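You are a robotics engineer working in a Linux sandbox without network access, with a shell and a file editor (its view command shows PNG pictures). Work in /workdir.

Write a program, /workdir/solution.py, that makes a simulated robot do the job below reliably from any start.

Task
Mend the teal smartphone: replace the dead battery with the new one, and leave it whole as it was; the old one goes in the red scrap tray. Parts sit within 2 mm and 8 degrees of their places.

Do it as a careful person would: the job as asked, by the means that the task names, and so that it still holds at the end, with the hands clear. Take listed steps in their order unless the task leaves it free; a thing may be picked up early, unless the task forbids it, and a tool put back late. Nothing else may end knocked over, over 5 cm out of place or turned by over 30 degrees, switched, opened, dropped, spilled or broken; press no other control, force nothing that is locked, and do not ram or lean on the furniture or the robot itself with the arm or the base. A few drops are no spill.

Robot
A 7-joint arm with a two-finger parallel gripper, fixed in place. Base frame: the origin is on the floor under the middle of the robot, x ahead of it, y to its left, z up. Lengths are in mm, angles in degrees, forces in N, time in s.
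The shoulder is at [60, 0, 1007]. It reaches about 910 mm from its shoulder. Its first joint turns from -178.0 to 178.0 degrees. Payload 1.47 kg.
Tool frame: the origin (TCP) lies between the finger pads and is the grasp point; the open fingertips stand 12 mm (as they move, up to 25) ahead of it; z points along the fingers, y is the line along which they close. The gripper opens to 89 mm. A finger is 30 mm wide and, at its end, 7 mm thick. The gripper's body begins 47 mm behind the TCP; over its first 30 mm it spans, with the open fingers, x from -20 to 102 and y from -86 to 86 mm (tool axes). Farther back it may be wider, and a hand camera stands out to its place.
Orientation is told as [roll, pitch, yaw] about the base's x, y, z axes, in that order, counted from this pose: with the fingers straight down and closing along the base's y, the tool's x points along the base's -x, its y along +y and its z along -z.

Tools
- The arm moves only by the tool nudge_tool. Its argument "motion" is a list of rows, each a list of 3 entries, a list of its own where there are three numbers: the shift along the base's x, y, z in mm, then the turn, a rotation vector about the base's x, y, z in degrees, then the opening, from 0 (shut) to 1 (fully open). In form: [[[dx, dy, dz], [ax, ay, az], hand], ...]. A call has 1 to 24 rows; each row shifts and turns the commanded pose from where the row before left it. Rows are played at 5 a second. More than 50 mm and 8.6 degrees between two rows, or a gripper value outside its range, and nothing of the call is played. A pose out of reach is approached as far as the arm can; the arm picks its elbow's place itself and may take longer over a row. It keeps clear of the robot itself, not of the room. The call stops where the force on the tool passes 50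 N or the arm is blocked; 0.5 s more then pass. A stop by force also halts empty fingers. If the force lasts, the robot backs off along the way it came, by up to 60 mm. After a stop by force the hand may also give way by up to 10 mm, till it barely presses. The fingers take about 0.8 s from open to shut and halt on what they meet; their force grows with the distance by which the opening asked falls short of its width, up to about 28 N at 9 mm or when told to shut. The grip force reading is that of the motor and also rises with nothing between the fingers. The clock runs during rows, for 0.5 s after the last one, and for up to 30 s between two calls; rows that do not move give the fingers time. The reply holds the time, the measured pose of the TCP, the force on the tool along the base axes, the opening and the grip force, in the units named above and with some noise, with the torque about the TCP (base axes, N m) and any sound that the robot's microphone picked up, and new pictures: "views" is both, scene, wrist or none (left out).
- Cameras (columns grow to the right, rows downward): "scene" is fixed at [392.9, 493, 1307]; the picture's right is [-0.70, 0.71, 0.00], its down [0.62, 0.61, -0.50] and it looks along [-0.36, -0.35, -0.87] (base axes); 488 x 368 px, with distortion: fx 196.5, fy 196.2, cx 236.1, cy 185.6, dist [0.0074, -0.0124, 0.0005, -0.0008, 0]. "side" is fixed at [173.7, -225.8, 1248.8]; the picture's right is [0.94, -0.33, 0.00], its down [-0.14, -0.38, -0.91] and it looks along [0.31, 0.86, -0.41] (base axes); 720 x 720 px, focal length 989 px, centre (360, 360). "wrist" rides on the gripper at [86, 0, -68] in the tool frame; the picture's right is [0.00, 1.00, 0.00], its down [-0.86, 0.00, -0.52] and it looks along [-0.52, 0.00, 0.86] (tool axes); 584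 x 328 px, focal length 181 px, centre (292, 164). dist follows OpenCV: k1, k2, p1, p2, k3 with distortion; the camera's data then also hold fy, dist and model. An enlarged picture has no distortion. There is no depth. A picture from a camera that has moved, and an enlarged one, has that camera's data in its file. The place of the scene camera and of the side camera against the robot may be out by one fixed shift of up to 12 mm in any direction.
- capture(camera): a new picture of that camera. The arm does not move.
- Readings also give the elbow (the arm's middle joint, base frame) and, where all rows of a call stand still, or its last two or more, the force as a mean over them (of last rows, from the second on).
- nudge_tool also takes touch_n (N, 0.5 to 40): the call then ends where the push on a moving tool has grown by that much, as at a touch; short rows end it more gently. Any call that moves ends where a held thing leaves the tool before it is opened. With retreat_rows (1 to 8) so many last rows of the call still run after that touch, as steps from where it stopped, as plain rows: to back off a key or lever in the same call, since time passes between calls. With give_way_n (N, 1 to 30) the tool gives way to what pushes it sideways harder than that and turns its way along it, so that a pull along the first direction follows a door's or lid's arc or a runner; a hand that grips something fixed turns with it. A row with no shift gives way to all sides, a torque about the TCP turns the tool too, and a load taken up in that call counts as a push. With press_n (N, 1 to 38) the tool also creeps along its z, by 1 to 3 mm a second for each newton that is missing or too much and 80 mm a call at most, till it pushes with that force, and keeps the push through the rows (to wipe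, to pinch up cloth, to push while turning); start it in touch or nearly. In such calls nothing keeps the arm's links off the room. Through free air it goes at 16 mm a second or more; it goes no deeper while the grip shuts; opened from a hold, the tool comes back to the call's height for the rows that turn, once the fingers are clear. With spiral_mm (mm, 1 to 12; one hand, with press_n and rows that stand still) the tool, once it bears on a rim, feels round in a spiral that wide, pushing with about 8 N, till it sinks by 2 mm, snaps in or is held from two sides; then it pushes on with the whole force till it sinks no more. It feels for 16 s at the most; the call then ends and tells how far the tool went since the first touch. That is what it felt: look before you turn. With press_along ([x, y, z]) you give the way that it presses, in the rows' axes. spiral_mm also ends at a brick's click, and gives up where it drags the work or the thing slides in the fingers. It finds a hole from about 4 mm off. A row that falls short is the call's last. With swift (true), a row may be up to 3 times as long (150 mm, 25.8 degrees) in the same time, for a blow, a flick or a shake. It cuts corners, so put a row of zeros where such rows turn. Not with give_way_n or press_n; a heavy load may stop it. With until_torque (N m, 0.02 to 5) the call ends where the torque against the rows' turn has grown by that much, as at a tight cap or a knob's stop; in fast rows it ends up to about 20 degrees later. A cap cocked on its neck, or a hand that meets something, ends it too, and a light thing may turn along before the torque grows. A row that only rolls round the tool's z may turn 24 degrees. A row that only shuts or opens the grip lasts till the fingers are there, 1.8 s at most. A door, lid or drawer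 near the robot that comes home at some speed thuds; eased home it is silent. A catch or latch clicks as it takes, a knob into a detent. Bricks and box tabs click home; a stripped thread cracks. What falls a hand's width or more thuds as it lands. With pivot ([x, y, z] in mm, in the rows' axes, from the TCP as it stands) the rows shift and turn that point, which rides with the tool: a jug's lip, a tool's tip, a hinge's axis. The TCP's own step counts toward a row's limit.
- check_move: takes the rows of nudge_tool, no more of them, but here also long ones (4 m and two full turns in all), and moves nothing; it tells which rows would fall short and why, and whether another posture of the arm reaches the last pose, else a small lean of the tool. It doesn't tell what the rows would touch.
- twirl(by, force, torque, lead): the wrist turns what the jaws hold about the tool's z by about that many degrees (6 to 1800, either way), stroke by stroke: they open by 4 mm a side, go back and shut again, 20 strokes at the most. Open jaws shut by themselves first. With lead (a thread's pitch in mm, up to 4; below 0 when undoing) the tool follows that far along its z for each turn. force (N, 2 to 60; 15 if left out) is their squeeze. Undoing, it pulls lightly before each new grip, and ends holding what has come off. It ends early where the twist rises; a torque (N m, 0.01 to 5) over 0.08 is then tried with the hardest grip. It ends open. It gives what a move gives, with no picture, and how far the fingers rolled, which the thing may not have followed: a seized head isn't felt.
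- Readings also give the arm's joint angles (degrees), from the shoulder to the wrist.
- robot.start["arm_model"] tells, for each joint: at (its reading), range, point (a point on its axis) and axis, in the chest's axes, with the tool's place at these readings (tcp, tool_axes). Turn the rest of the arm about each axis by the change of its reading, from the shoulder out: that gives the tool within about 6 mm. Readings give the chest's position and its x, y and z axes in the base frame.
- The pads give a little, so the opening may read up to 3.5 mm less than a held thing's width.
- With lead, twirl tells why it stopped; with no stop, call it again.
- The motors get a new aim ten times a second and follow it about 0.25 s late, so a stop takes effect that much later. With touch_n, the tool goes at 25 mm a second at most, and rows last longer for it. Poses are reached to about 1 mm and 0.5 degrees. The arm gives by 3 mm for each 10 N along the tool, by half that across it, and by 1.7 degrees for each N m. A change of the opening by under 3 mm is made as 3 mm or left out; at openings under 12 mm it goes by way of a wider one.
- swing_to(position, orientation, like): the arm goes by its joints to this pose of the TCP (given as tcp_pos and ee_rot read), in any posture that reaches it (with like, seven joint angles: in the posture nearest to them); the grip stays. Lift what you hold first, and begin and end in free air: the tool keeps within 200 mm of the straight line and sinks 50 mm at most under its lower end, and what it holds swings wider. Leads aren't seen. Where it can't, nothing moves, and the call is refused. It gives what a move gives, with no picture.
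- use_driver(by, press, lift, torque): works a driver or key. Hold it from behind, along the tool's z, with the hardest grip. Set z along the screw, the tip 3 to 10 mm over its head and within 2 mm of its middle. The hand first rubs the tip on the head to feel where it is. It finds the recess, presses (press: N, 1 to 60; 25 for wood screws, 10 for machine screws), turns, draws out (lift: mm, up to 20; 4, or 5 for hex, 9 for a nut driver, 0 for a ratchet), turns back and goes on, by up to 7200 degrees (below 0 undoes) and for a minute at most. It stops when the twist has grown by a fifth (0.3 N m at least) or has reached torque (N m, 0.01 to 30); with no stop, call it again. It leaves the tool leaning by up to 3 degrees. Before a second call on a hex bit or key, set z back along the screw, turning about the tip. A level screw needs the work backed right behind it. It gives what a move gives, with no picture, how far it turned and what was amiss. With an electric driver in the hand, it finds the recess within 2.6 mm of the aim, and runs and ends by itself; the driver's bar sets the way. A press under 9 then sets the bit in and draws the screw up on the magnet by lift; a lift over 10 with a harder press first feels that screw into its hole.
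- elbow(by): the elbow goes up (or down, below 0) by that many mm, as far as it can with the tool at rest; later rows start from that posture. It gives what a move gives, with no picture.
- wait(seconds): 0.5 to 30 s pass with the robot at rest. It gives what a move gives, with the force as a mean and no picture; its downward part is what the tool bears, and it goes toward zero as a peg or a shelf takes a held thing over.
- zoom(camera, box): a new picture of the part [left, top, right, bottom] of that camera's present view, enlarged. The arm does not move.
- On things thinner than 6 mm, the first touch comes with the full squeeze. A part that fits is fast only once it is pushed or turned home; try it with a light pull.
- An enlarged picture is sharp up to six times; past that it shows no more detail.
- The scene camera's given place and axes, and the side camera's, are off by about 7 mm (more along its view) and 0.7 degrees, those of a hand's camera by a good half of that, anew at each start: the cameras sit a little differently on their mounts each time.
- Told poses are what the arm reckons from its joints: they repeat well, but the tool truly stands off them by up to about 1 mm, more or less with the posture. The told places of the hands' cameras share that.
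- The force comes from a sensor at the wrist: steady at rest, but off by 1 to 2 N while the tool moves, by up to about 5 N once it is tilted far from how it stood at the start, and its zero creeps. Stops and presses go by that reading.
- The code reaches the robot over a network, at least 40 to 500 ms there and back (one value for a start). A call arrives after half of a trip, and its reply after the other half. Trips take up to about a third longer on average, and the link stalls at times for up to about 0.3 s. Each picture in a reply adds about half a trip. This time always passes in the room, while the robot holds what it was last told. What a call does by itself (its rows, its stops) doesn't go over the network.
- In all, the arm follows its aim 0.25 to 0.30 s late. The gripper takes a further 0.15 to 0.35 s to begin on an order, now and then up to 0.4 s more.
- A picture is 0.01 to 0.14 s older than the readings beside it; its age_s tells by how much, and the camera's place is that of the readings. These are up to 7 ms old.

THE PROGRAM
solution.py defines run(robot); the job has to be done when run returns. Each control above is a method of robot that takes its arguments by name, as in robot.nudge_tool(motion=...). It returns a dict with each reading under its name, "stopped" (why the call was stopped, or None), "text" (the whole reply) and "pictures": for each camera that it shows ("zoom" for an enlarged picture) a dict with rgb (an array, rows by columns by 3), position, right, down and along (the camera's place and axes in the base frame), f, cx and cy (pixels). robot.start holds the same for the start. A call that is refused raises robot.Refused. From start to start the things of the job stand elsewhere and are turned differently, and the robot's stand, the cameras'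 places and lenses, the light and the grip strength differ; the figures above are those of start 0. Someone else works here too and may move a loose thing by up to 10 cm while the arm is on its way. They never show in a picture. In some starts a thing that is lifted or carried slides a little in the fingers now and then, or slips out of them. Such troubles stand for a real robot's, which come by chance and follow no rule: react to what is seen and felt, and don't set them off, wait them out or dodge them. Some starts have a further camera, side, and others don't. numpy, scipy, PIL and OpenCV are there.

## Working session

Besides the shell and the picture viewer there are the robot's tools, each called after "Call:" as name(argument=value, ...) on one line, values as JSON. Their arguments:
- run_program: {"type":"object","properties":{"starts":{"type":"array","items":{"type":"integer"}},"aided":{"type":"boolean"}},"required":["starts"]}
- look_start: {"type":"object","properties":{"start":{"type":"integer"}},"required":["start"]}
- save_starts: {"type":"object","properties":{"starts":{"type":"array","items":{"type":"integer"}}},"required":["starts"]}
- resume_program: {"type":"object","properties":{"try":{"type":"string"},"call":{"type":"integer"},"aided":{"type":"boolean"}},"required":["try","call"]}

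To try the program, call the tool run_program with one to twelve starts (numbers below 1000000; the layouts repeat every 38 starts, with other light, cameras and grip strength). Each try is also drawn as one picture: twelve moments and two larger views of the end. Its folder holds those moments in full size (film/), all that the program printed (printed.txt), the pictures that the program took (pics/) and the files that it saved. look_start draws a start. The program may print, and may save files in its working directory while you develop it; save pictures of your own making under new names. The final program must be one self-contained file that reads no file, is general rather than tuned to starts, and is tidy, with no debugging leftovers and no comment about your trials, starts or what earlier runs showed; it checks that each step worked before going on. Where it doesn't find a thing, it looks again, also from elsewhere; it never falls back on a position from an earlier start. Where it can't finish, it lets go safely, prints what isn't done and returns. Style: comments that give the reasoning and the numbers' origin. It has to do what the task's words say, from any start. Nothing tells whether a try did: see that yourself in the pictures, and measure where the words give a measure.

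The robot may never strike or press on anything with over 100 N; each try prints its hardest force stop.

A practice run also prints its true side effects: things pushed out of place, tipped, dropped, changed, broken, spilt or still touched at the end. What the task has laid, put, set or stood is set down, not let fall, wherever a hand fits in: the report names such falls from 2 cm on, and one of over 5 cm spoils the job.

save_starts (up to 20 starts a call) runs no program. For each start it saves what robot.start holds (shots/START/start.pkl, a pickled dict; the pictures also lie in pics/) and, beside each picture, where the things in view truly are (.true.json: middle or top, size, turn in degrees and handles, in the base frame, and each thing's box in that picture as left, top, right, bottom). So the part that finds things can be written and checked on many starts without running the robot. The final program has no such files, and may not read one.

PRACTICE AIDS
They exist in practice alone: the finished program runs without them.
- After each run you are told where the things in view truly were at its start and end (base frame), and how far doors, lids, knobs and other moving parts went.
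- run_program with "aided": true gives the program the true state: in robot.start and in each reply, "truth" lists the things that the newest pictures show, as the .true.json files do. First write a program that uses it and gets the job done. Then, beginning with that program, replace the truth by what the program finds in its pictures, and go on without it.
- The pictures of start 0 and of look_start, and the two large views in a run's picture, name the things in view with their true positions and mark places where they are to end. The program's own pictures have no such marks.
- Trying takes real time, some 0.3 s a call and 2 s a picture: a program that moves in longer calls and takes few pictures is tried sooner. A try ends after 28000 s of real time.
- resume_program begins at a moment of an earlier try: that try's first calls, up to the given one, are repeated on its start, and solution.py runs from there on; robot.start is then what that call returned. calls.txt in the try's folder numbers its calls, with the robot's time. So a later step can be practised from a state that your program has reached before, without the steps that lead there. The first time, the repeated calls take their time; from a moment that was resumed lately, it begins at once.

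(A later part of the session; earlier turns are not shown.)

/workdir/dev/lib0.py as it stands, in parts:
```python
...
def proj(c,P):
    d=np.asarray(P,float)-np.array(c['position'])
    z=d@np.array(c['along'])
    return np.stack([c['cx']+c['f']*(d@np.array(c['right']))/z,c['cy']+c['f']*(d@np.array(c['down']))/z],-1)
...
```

View /workdir/pics/a.png

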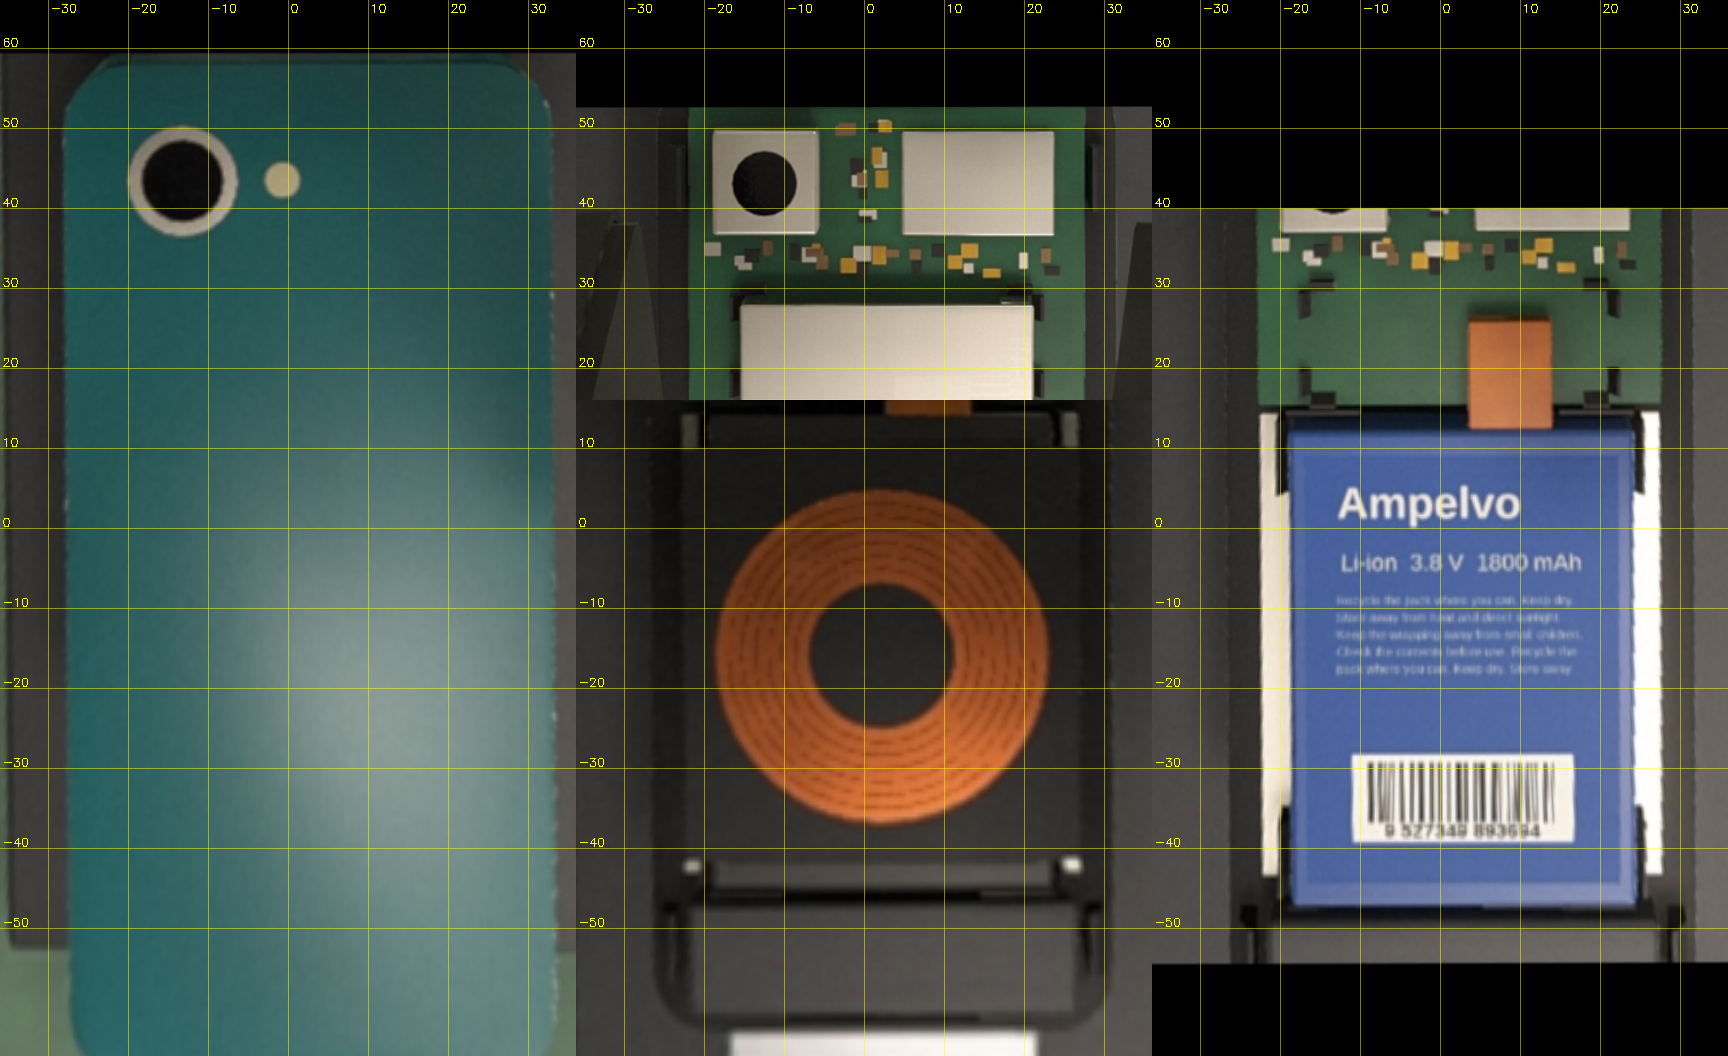

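```bash
cd /workdir; mkdir -p src; cat > src/10_geom.py <<'EOF'
import math

import cv2
import numpy as np
from scipy import ndimage
from scipy.optimize import least_squares
from scipy.spatial.transform import Rotation

# --------------------------------------------------------------------------
# Frames. A pose is a 4 x 4 matrix in mm; angles are in degrees.
# --------------------------------------------------------------------------

UP = np.array([0.0, 0.0, 1.0])


def pose(shift=(0, 0, 0), turn=(0, 0, 0)):
    """The pose with this origin and this rotation vector."""
    T = np.eye(4)
    T[:3, :3] = Rotation.from_rotvec(np.asarray(turn, float), degrees=True).as_matrix()
    T[:3, 3] = shift
    return T


def level(point, yaw):
    return pose(point, (0, 0, yaw))


def inv(T):
    return np.linalg.inv(T)


def apply(T, points):
    return np.asarray(points, float) @ T[:3, :3].T + T[:3, 3]


def turn_of(T):
    return Rotation.from_matrix(T[:3, :3]).as_rotvec(degrees=True)


def yaw_of(T):
    return math.degrees(math.atan2(T[1, 0], T[0, 0]))


def slope_of(T):
    return math.degrees(math.acos(np.clip(T[2, 2], -1, 1)))


def shifted(T, by):
    return pose(by) @ T


def wrap(angle, period=360.0):
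    return (angle + period / 2) % period - period / 2


def unit(v):
    return v / np.linalg.norm(v, axis=-1, keepdims=True)


EOF
cat > dev/core.py <<'EOF'
exec(open('/workdir/src/10_geom.py').read())
import json
from PIL import Image
def load(path):
    c=json.load(open(path.replace('.png','.json')))
    c['rgb']=np.array(Image.open(path).convert('RGB')); return c
class View:
    def __init__(self, picture, mount=np.eye(4)):
        self.rgb = picture["rgb"].astype(np.float32)
        self.told = np.eye(4)
        axes = np.column_stack([picture[k] for k in ("right", "down", "along")])
        self.told[:3, :3] = Rotation.from_matrix(axes).as_matrix()
        self.told[:3, 3] = picture["position"]
        self.pose = self.told @ mount
        self.focal = np.array([picture["f"], picture.get("fy", picture["f"])])
        self.centre = np.array([picture["cx"], picture["cy"]])
    @property
    def eye(self): return self.pose[:3,3]
    def project(self, points):
        p = apply(inv(self.pose), points)
        xy = p[..., :2] / np.maximum(p[..., 2:], 1e-3)
        return xy * self.focal + self.centre
    def sample(self, points):
        q = (self.project(points) - 0.5).astype(np.float32)
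        h, w = self.rgb.shape[:2]
        seen = (q[..., 0] >= 0) & (q[..., 0] <= w - 1) & (q[..., 1] >= 0) & (q[..., 1] <= h - 1)
        q[~seen] = 0
        return cv2.remap(self.rgb, q[..., 0], q[..., 1], cv2.INTER_LINEAR), seen
# an edge sample: x y z nx ny wall fillet r g b
def box(x, y, z, w, l, tint, wall=0., fillet=0., margin=1.5, step=1.5, sides='lrtb'):
    rows=[]
    for s,(nx,ny) in zip('lrtb',((-1,0),(1,0),(0,1),(0,-1))):
        if s not in sides: continue
        half=(l if nx else w)/2-margin
        for a in np.linspace(-half,half,int(2*half/step)+2 if not np.iterable(step) else step[abs(nx)]):
            rows.append([x+nx*w/2+a*abs(ny),y+ny*l/2+a*abs(nx),z,nx,ny,wall,fillet,*tint])
    return np.array(rows)
def circle(x,y,z,r,tint,n=24):
    a=np.arange(n)*2*np.pi/n
    return np.array([[x+r*c,y+r*s,z,c,s,0,0,*tint] for c,s in zip(np.cos(a),np.sin(a))])
def silhouette(edges,T,eye):
    out=edges[:,3:5]@T[:3,:2].T; up=T[:3,2]
    along=np.cross(up,out); r=edges[:,6:7]
    p=apply(T,edges[:,:3])-r*(out+up)
    faces=((eye-p)*out).sum(1,keepdims=True)>r
    p=p-faces*np.maximum(edges[:,5:6]-2*r,0)*up
    m=unit(np.cross(eye-p,along)); m*=np.sign((m*out).sum(1,keepdims=True))
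    return p+r*m,m,along
def match(view,edges,T,reach):
    p,m,along=silhouette(edges,T,view.eye)
    px=np.linalg.norm(p-view.eye,axis=1).mean()/view.focal[0]
    blur=max(0.8*px,reach/10); ds=blur/2; n=int(reach/ds)+5
    s=np.arange(-n,n+1)*ds
    prof=0; seen=True
    for a in (-0.5,0,0.5):
        c,ok=view.sample(p[:,None]+s[None,:,None]*m[:,None]+a*along[:,None]); prof=prof+(c*edges[:,None,7:]).sum(2)/3; seen=seen&ok.all(1)
    g=-ndimage.gaussian_filter1d(prof,2,axis=1,order=1)*2*2.507
    pk=(g[:,1:-1]>=g[:,:-2])&(g[:,1:-1]>g[:,2:])&(abs(s[1:-1])<=reach)
    sc=np.where(pk,g[:,1:-1]*np.exp(-0.5*(s[1:-1]/reach)**2),0)
    k=sc.argmax(1)+1; i=np.arange(len(p))
    a,b,c=g[i,k-1],g[i,k],g[i,k+1]
    off=s[k]+ds*np.clip(0.5*(a-c)/np.minimum(a-2*b+c,-1e-6),-1,1)
    strength=np.where(sc.max(1)>0,b,0)*seen
    return p,m,off,strength,seen,px
def fit(view,edges,T0,sig,reaches=(4,2.5,1.5,0.8,0.6)):
    T=T0.copy(); sig=np.array(sig,float)
    for reach in reaches:
        p,m,off,st,seen,px=match(view,edges,T,reach)
        q=apply(inv(T),p); n=m@T[:3,:3]
        J=np.hstack([n,np.radians(np.cross(q,n))]); D=inv(T0)@T; x0=np.r_[D[:3,3],turn_of(D)]
        w0=np.clip((st-4)/10,0,1); x=np.zeros(6)
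        for c in (reach,reach/2,reach/3,reach/4):
            c=max(c,0.12,0.5*px); r=off-J@x; w=w0/(1+(r/c)**2)**2/0.3**2
            x=np.linalg.solve(J.T@(J*w[:,None])+np.diag(sig**-2),J.T@(w*off)-x0/sig**2)
        T=T@pose(x[:3],x[3:])
    r=off-J@x; good=(st>8)&(abs(r)<max(0.3,px))
    return T,good.sum()/max(seen.sum(),1),(p+off[:,None]*m,good,r)
def draw(view,edges,T,good=None,scale=1):
    im=cv2.resize(view.rgb.astype(np.uint8),None,fx=scale,fy=scale)
    p,_,_=silhouette(edges,T,view.eye)
    for i,q in enumerate(view.project(p)*scale):
        cv2.circle(im,(int(q[0]),int(q[1])),1,(0,255,0) if good is None or good[i] else (255,0,255),-1)
    return im
EOF
cat > dev/metro.py <<'EOF'
exec(open('/workdir/dev/core.py').read())
TEAL=(-1,0,1);BLUE=(-1,0,1);PALE=(1,-.5,0);ORANGE=(1,-.5,-.5);DARK=(-.33,-.34,-.33);LIGHT=(.33,.34,.33)
P0=dict(cw=59,cl=124,ch=8,cf=0.5,rx=-15.5,ry=47.5,r1=6.8,r2=5,rz=0.2,fx=-3.2,fy=47.5,fr=2.2,
 mx=-15,my=47.5,mz=-2,mw=13,lr=4,lz=-1.8,sx=11.8,sy=47.5,sz=-4.5,sw=19,sl=13,pw=50,pz=-6,py=19.5,
 kw=36,kl=12,kh=0.8,o1=20.3,o2=9,ow=48,ol=50,oh=1,
 bw=42,bl=58.5,bh=4.6,bf=0.8,tx=6,tw=10,ty=42,tz=0,th=2.5,cx=0,cy=-17.5,dw=27,dl=10.8,ex=0,ey=-14,ew=30,el=11)
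def model(name,p):
    globals().update(p)
    if name=='cover': return np.vstack([box(0,0,0,cw,cl,TEAL,ch,cf,10,(14,30)),circle(rx,ry,rz,r1,PALE),circle(rx,ry,rz,r2,DARK),circle(fx,fy,0,fr,PALE,12)])
    if name=='board': return np.vstack([box(mx,my,mz,mw,mw,PALE,0,0,1.5,(8,8)),circle(mx,my,lz,lr,DARK),box(sx,sy,sz,sw,sl,PALE,0,0,1.5,(12,8)),box(0,40,pz,pw,36,(-1,1,0),0,0,1.5,(12,14),'lr')])
    if name=='bracket': return box(0,0,0,kw,kl,PALE,kh,0,1,(24,10))
    if name=='coil': return np.vstack([circle(0,0,0,o1,ORANGE,48),circle(0,0,0,o2,-np.array(ORANGE)),box(0,0,0,ow,ol,(0,-1,0),oh,0,2,(16,16))])
    if name=='new': return np.vstack([box(0,0,0,bw,bl,BLUE,bh,bf,2,(20,24)),box(tx,ty-5,tz,tw,10,ORANGE,th,0,1,(7,7),'lrt'),box(cx,cy,0,dw,dl,(1,0,0),0,0,1,(14,7))])
    if name=='dead': return np.vstack([box(tx,ty-5,tz,tw,10,ORANGE,th,0,1,(7,7),'lrt'),box(ex,ey,0,ew,el,(1,-1,0),0,0,1,(14,7))])
PH=level((424,580,779),45)
def at(u,v,z,yaw=0): return PH@level((u,v,z-779),yaw)
R={5:'005',6:'006',9:'009',11:'011',12:'012'}
def f(r,n): return f'/workdir/runs/{R[r]}_start0/pics/{n:03d}_zoom.png'
objs={'board':('board',PH,[f(5,68),f(5,73),f(5,74),f(6,78),f(6,106),f(6,119),f(9,110),f(9,139),f(9,163),f(9,172),f(11,229)]),
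'bracket':('bracket',at(0,27,777),[f(5,63),f(5,64),f(5,68),f(5,73),f(5,74),f(6,78),f(6,106),f(9,110)]),
'coil':('coil',at(0,-12.5,777),[f(5,63),f(5,65),f(5,69),f(5,73),f(5,75),f(6,80),f(5,79)]),
'coil2':('coil',level((451,397,746),45),[f(6,102)]),
'cover':('cover',PH,[f(12,323)]),
'cover2':('cover',level((535,481,748),-45),[f(12,283)]),
'dead':('dead',at(0,-12,775.5),[f(6,106),f(9,142)]),
'new':('new',at(0,-12,775.5),[f(11,194),f(11,190)]),
'new2':('new',level((347.5,414,756.5),56),[f(11,165)]),
}
if __name__=='__main__':
    mount=pose((-2.5,2.5,-3.5)); ims=[]
    for k,(m,T,fs) in objs.items():
        for p in fs:
            v=View(load(p),mount); e=model(m,P0)
            T1,q,(pts,good,r)=fit(v,e,T,[5,5,3,.5,.5,2])
            D=inv(T)@T1; print(k,p[-30:],np.round(D[:3,3],2),np.round(turn_of(D),2),round(q,2),r[good].std().round(3))
            ims.append(draw(v,e,T1,good))
    ims=ims[::3]
    while len(ims)%3: ims.append(ims[0]*0)
    Image.fromarray(np.vstack([np.hstack(ims[i:i+3]) for i in range(0,len(ims),3)])).save('/workdir/pics/a.png')
EOF
python3 dev/metro.py
```

```text
board s/005_start0/pics/068_zoom.png [-0.02  6.07  6.28] [ 0.14  0.   -0.01] 0.34 0.097
board s/005_start0/pics/073_zoom.png [ 6.8  -0.21  5.67] [ 0.22  0.07 -0.74] 0.2 0.136
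board s/005_start0/pics/074_zoom.png [4.49 0.7  3.45] [ 0.19  0.04 -0.9 ] 0.26 0.152
board s/006_start0/pics/078_zoom.png [6.02 0.56 3.98] [ 0.2   0.03 -0.66] 0.25 0.124
board s/006_start0/pics/106_zoom.png [0.07 6.52 6.28] [0.14 0.01 0.05] 0.28 0.125
board s/006_start0/pics/119_zoom.png [ 0.01 -3.65  6.11] [ 0.08 -0.2  -0.16] 0.84 0.119
board s/009_start0/pics/110_zoom.png [0.41 3.88 5.45] [ 0.09 -0.02  0.09] 0.47 0.078
board s/009_start0/pics/139_zoom.png [-0.3  -3.28  7.23] [ 0.14 -0.37 -0.24] 0.9 0.129
board s/009_start0/pics/163_zoom.png [ 0.11 -0.    5.29] [ 0.08 -0.01  0.02] 0.93 0.021
board s/009_start0/pics/172_zoom.png [1.32 1.43 0.95] [ 0.02  0.02 -0.66] 0.23 0.12
board s/011_start0/pics/229_zoom.png [0.47 3.86 5.33] [ 0.09 -0.05  0.19] 0.59 0.104
bracket s/005_start0/pics/063_zoom.png [-0.67 -3.2   9.58] [0.   0.01 0.36] 1.0 0.08
bracket s/005_start0/pics/064_zoom.png [-0.6  -3.23  8.74] [-0.   -0.02  0.33] 1.0 0.033
bracket s/005_start0/pics/068_zoom.png [0.2  4.14 6.61] [-0.01  0.01  0.52] 0.22 0.096
bracket s/005_start0/pics/073_zoom.png [-2.41 -0.77  7.12] [ 0.05 -0.13  0.48] 0.91 0.072
bracket s/005_start0/pics/074_zoom.png [-1.99 -0.64  6.64] [ 0.04 -0.01  0.43] 0.88 0.026
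bracket s/006_start0/pics/078_zoom.png [ 0.14 -0.91  8.4 ] [-0.01  0.35  0.54] 0.91 0.024
bracket s/006_start0/pics/106_zoom.png [-0.02  3.16  4.84] [0.   0.04 0.2 ] 0.19 0.098
bracket s/009_start0/pics/110_zoom.png [-0.04 -0.27  3.32] [0.   0.02 0.8 ] 0.24 0.079
coil s/005_start0/pics/063_zoom.png [-0.38 -3.06  7.22] [-0.16 -0.06 -0.39] 0.64 0.171
coil s/005_start0/pics/065_zoom.png [-0.24 -1.25 -3.94] [0.04 0.01 0.07] 0.19 0.172
coil s/005_start0/pics/069_zoom.png [-1.2   1.32 -2.04] [ 0.05 -0.04 -5.17] 0.08 0.163
coil s/005_start0/pics/073_zoom.png [-4.26 -0.87 -1.99] [ 0.01 -0.05  0.18] 0.16 0.081
coil s/005_start0/pics/075_zoom.png [-0.88  0.49 -0.31] [ 0.03 -0.    0.14] 0.21 0.132
coil s/006_start0/pics/080_zoom.png [-0.01  1.53 -1.39] [ 0.01 -0.05  0.01] 0.17 0.153
coil s/005_start0/pics/079_zoom.png [ 1.73 -4.8   5.79] [0.03 0.06 0.31] 0.26 0.122
coil2 s/006_start0/pics/102_zoom.png [0.17 2.68 7.6 ] [-0.04 -0.08  0.21] 0.38 0.084
cover s/012_start0/pics/323_zoom.png [ 0.25 -3.02  7.87] [-0.17 -0.1   0.25] 1.0 0.145
cover2 s/012_start0/pics/283_zoom.png [ 1.78 -0.55  8.09] [-0.12 -0.03  0.14] 0.96 0.142
dead s/006_start0/pics/106_zoom.png [1.79 3.59 2.03] [-0.14  0.09 -0.96] 0.29 0.084
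dead s/009_start0/pics/142_zoom.png [ 0.36  0.16 -0.04] [ 0.   -0.03 -0.45] 0.2 0.086
new s/011_start0/pics/194_zoom.png [0.19 8.89 7.45] [ 0.04 -0.08  0.26] 0.38 0.064
new s/011_start0/pics/190_zoom.png [0.44 8.61 7.35] [ 0.09 -0.08  0.5 ] 0.29 0.069
new2 s/011_start0/pics/165_zoom.png [0.04 8.79 7.63] [-0.03 -0.06  0.72] 0.39 0.031
```

```bash
cd /workdir; cat > dev/ba.py <<'EOF'
import sys
__name__='x'
exec(open('/workdir/dev/metro.py').read())
def run_ba(objs,mount,p,free,rounds=4,verbose=True,fixed_z={}):
    views={f:load(f) for o in objs.values() for f in o[2]}
    Ts={k:o[1] for k,o in objs.items()}
    for it in range(rounds):
        obs=[]
        for k,(m,_,fs) in objs.items():
            for f in fs:
                v=View(views[f],mount); e=model(m,p)
                T1,q,(pts,good,r)=fit(v,e,Ts[k],[2,2,1,.3,.3,1],(3,2,1.2,.7,.5) if it==0 else (1.2,.7,.5))
                if good.sum()<15 or q<0.35: print('skip',k,f[-25:],q); continue
                obs.append((k,m,v.told,unit(apply(inv(v.pose),pts)),good,f,q))
        keys=list(objs); fl=sorted({o[5] for o in obs}); tolds=[]
        grp={}
        for o in obs: grp.setdefault(tuple(np.round(o[2][:3,3],0)),len(grp))
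        def unpack(x):
            M=mount@pose(x[:3],x[3:6]); T={k:Ts[k]@level(x[6+4*i:9+4*i],x[9+4*i]) for i,k in enumerate(keys)}
            n=6+4*len(keys); pp=dict(p); pp.update({a:p[a]+x[n+i] for i,a in enumerate(free)})
            return M,T,pp,x[n+len(free):].reshape(-1,6)
        def res(x,split=False):
            M,T,pp,dv=unpack(x); E={m:model(m,pp) for m in {o[1] for o in obs}}; out=[]
            for k,m,told,rays,good,f,q in obs:
                d=dv[grp[tuple(np.round(told[:3,3],0))]]
                C=told@M@pose(d[:3],d[3:]); P,mm,al=silhouette(E[m][good],T[k],C[:3,3])
                n=unit(np.cross(rays[good]@C[:3,:3].T,al)); n*=np.sign((n*mm).sum(1,keepdims=True))
                out.append((n*(P-C[:3,3])).sum(1)/0.1)
            if split: return out
            n=6+4*len(keys)
            return np.concatenate(out+[x[:n]/20,np.array([(pp[a]-P0[a]) for a in free])/0.5,(dv/np.array([.08,.08,.08,.02,.02,.02])).ravel()])
        x=least_squares(res,np.zeros(6+4*len(keys)+len(free)+6*len(grp)),loss='soft_l1',max_nfev=8).x
        rs=res(x,True)
        mount,Ts,p,dv=unpack(x)
    print('mount',np.round(mount[:3,3],2),np.round(turn_of(mount),2),'dv',dv.std(0).round(2))
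    print({a:round(float(p[a]),2) for a in free})
    if verbose:
        for o,r in zip(obs,rs): print(o[0],o[5][-27:-9],round(o[6],2),len(r),(r.std()*.1).round(3),end=' | ')
        print()
    return mount,Ts,p
if sys.argv[-1]=='0':
    free=[a for a in P0 if a not in 'cw kw bw ow mx my mz ch bh pz py th cl'.split()]
    mount,Ts,p=run_ba(objs,pose((-2.5,-2.6,1.0)),dict(P0),free)
    for k,T in Ts.items():
        D=inv(Ts['cover'])@T; print(k,np.round(T[:3,3],2),round(yaw_of(T),2),'rel',np.round(D[:3,3],2),round(yaw_of(D),2))
EOF
time python3 dev/ba.py 0
```

```text
skip dead _start0/pics/106_zoom.png 0.31746031746031744
skip dead _start0/pics/106_zoom.png 0.19047619047619047
skip dead _start0/pics/106_zoom.png 0.3333333333333333
skip dead _start0/pics/106_zoom.png 0.3333333333333333
mount [-1.6  -3.48  2.02] [-0.1  -0.3   0.09] dv [0.09 0.11 0.11 0.05 0.1  0.03]
{'cf': 0.09, 'rx': -15.11, 'ry': 47.66, 'r1': 6.63, 'r2': 4.89, 'rz': 0.15, 'fx': -3.06, 'fy': 47.68, 'fr': 2.12, 'mw': 12.96, 'lr': 3.98, 'lz': -1.34, 'sx': 11.57, 'sy': 46.96, 'sz': -4.54, 'sw': 18.96, 'sl': 13.05, 'pw': 50.06, 'kl': 12.12, 'kh': 0.08, 'o1': 20.05, 'o2': 8.84, 'ol': 49.99, 'oh': 1.2, 'bl': 58.42, 'bf': 0.75, 'tx': 5.97, 'tw': 10.06, 'ty': 41.96, 'tz': 0.02, 'cx': -0.06, 'cy': -17.33, 'dw': 26.98, 'dl': 10.7, 'ex': -0.27, 'ey': -13.69, 'ew': 30.13, 'el': 10.85}
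board 05_start0/pics/068 0.85 105 0.091 | board 05_start0/pics/073 0.89 110 0.067 | board 05_start0/pics/074 1.0 73 0.055 | board 06_start0/pics/078 0.94 116 0.064 | board 06_start0/pics/106 0.88 109 0.068 | board 06_start0/pics/119 0.86 84 0.069 | board 09_start0/pics/110 0.99 121 0.076 | board 09_start0/pics/139 1.0 79 0.05 | board 09_start0/pics/163 0.97 65 0.037 | board 09_start0/pics/172 0.84 104 0.067 | board 11_start0/pics/229 1.0 122 0.047 | bracket 05_start0/pics/063 1.0 68 0.073 | bracket 05_start0/pics/064 1.0 68 0.053 | bracket 05_start0/pics/068 0.82 56 0.064 | bracket 05_start0/pics/073 0.91 62 0.047 | bracket 05_start0/pics/074 0.89 50 0.034 | bracket 06_start0/pics/078 0.91 62 0.039 | bracket 06_start0/pics/106 0.91 62 0.041 | bracket 09_start0/pics/110 1.0 68 0.066 | coil 05_start0/pics/063 0.64 87 0.127 | coil 05_start0/pics/065 0.63 65 0.071 | coil 05_start0/pics/069 0.72 87 0.047 | coil 05_start0/pics/073 0.72 98 0.113 | coil 05_start0/pics/075 0.7 64 0.067 | coil 06_start0/pics/080 0.83 86 0.048 | coil 05_start0/pics/079 0.7 69 0.045 | coil2 06_start0/pics/102 0.89 121 0.137 | cover 12_start0/pics/323 1.0 134 0.049 | cover2 12_start0/pics/283 1.0 134 0.037 | dead 09_start0/pics/142 0.51 32 0.043 | new 11_start0/pics/194 0.69 104 0.059 | new 11_start0/pics/190 0.71 91 0.055 | new2 11_start0/pics/165 0.68 103 0.039 | 
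board [424.78 579.87 778.86] 45.16 rel [ 0.29  0.07 -0.25] 0.02
bracket [406.06 598.49 777.44] 45.14 rel [ 0.29 26.48 -1.67] 0.0
coil [433.69 570.83 777.3 ] 45.05 rel [  0.17 -12.62  -1.81] -0.09
coil2 [451.24 396.9  745.99] 45.04 rel [-110.74 -147.75  -33.12] -0.11
cover [424.62 579.61 779.11] 45.14 rel [-0.  0.  0.] 0.0
cover2 [536.14 481.18 748.28] -45.13 rel [   8.89 -148.48  -30.84] -90.27
dead [432.14 571.62 775.16] 44.88 rel [ -0.36 -10.97  -3.95] -0.26
new [432.68 571.8  775.47] 45.1 rel [  0.14 -11.23  -3.64] -0.05
new2 [347.57 414.01 756.52] 56.46 rel [-171.73  -62.2   -22.59] 11.32
real	1m0.852s
user	1m6.953s
sys	0m0.488s
```

```bash
cd /workdir; ls; ls src dev runs shots; cat src/10_geom.py; cat dev/core.py
```

```text
dev
pics
runs
shots
solution.py
src
start0
dev:
ba.py
core.py
e1.py
e2.py
e3.py
e4.py
e5.py
e6.py
e7.py
e8.py
e9.py
lib0.py
metro.py
mont.py
vis.py
zm.py

runs:
002_start1
003_start1
004_start0
005_start0
006_start0
007_start11
008_start11
009_start0
010_start0
011_start0
012_start0

shots:
0
1
10
11
12
13
14
15
16
17
18
19
2
3
4
5
6
7
8
9

src:
10_geom.py
import math

import cv2
import numpy as np
from scipy import ndimage
from scipy.optimize import least_squares
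from scipy.spatial.transform import Rotation

# --------------------------------------------------------------------------
# Frames. A pose is a 4 x 4 matrix in mm; angles are in degrees.
# --------------------------------------------------------------------------

UP = np.array([0.0, 0.0, 1.0])


def pose(shift=(0, 0, 0), turn=(0, 0, 0)):
    """The pose with this origin and this rotation vector."""
    T = np.eye(4)
    T[:3, :3] = Rotation.from_rotvec(np.asarray(turn, float), degrees=True).as_matrix()
    T[:3, 3] = shift
    return T


def level(point, yaw):
    return pose(point, (0, 0, yaw))


def inv(T):
    return np.linalg.inv(T)


def apply(T, points):
    return np.asarray(points, float) @ T[:3, :3].T + T[:3, 3]


def turn_of(T):
    return Rotation.from_matrix(T[:3, :3]).as_rotvec(degrees=True)


def yaw_of(T):
    return math.degrees(math.atan2(T[1, 0], T[0, 0]))


def slope_of(T):
    return math.degrees(math.acos(np.clip(T[2, 2], -1, 1)))


def shifted(T, by):
    return pose(by) @ T


def wrap(angle, period=360.0):
    return (angle + period / 2) % period - period / 2


def unit(v):
    return v / np.linalg.norm(v, axis=-1, keepdims=True)


exec(open('/workdir/src/10_geom.py').read())
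import json
from PIL import Image
def load(path):
    c=json.load(open(path.replace('.png','.json')))
    c['rgb']=np.array(Image.open(path).convert('RGB')); return c
class View:
    def __init__(self, picture, mount=np.eye(4)):
        self.rgb = picture["rgb"].astype(np.float32)
        self.told = np.eye(4)
        axes = np.column_stack([picture[k] for k in ("right", "down", "along")])
        self.told[:3, :3] = Rotation.from_matrix(axes).as_matrix()
        self.told[:3, 3] = picture["position"]
        self.pose = self.told @ mount
        self.focal = np.array([picture["f"], picture.get("fy", picture["f"])])
        self.centre = np.array([picture["cx"], picture["cy"]])
    @property
    def eye(self): return self.pose[:3,3]
    def project(self, points):
        p = apply(inv(self.pose), points)
        xy = p[..., :2] / np.maximum(p[..., 2:], 1e-3)
        return xy * self.focal + self.centre
    def sample(self, points):
        q = (self.project(points) - 0.5).astype(np.float32)
        h, w = self.rgb.shape[:2]
        seen = (q[..., 0] >= 0) & (q[..., 0] <= w - 1) & (q[..., 1] >= 0) & (q[..., 1] <= h - 1)
        q[~seen] = 0
        return cv2.remap(self.rgb, q[..., 0], q[..., 1], cv2.INTER_LINEAR), seen
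# an edge sample: x y z nx ny wall fillet r g b
def box(x, y, z, w, l, tint, wall=0., fillet=0., margin=1.5, step=1.5, sides='lrtb'):
    rows=[]
    for s,(nx,ny) in zip('lrtb',((-1,0),(1,0),(0,1),(0,-1))):
        if s not in sides: continue
        half=(l if nx else w)/2-margin
        for a in np.linspace(-half,half,int(2*half/step)+2 if not np.iterable(step) else step[abs(nx)]):
            rows.append([x+nx*w/2+a*abs(ny),y+ny*l/2+a*abs(nx),z,nx,ny,wall,fillet,*tint])
    return np.array(rows)
def circle(x,y,z,r,tint,n=24):
    a=np.arange(n)*2*np.pi/n
    return np.array([[x+r*c,y+r*s,z,c,s,0,0,*tint] for c,s in zip(np.cos(a),np.sin(a))])
def silhouette(edges,T,eye):
    out=edges[:,3:5]@T[:3,:2].T; up=T[:3,2]
    along=np.cross(up,out); r=edges[:,6:7]
    p=apply(T,edges[:,:3])-r*(out+up)
    faces=((eye-p)*out).sum(1,keepdims=True)>r
    p=p-faces*np.maximum(edges[:,5:6]-2*r,0)*up
    m=unit(np.cross(eye-p,along)); m*=np.sign((m*out).sum(1,keepdims=True))
    return p+r*m,m,along
def match(view,edges,T,reach):
    p,m,along=silhouette(edges,T,view.eye)
    px=np.linalg.norm(p-view.eye,axis=1).mean()/view.focal[0]
    blur=max(0.8*px,reach/10); ds=blur/2; n=int(reach/ds)+5
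    s=np.arange(-n,n+1)*ds
    prof=0; seen=True
    for a in (-0.5,0,0.5):
        c,ok=view.sample(p[:,None]+s[None,:,None]*m[:,None]+a*along[:,None]); prof=prof+(c*edges[:,None,7:]).sum(2)/3; seen=seen&ok.all(1)
    g=-ndimage.gaussian_filter1d(prof,2,axis=1,order=1)*2*2.507
    pk=(g[:,1:-1]>=g[:,:-2])&(g[:,1:-1]>g[:,2:])&(abs(s[1:-1])<=reach)
    sc=np.where(pk,g[:,1:-1]*np.exp(-0.5*(s[1:-1]/reach)**2),0)
    k=sc.argmax(1)+1; i=np.arange(len(p))
    a,b,c=g[i,k-1],g[i,k],g[i,k+1]
    off=s[k]+ds*np.clip(0.5*(a-c)/np.minimum(a-2*b+c,-1e-6),-1,1)
    strength=np.where(sc.max(1)>0,b,0)*seen
    return p,m,off,strength,seen,px
def fit(view,edges,T0,sig,reaches=(4,2.5,1.5,0.8,0.6)):
    T=T0.copy(); sig=np.array(sig,float)
    for reach in reaches:
        p,m,off,st,seen,px=match(view,edges,T,reach)
        q=apply(inv(T),p); n=m@T[:3,:3]
        J=np.hstack([n,np.radians(np.cross(q,n))]); D=inv(T0)@T; x0=np.r_[D[:3,3],turn_of(D)]
        w0=np.clip((st-4)/10,0,1); x=np.zeros(6)
        for c in (reach,reach/2,reach/3,reach/4):
            c=max(c,0.12,0.5*px); r=off-J@x; w=w0/(1+(r/c)**2)**2/0.3**2
            x=np.linalg.solve(J.T@(J*w[:,None])+np.diag(sig**-2),J.T@(w*off)-x0/sig**2)
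        T=T@pose(x[:3],x[3:])
    r=off-J@x; good=(st>8)&(abs(r)<max(0.3,px))
    return T,good.sum()/max(seen.sum(),1),(p+off[:,None]*m,good,r)
def draw(view,edges,T,good=None,scale=1):
    im=cv2.resize(view.rgb.astype(np.uint8),None,fx=scale,fy=scale)
    p,_,_=silhouette(edges,T,view.eye)
    for i,q in enumerate(view.project(p)*scale):
        cv2.circle(im,(int(q[0]),int(q[1])),1,(0,255,0) if good is None or good[i] else (255,0,255),-1)
    return im
```

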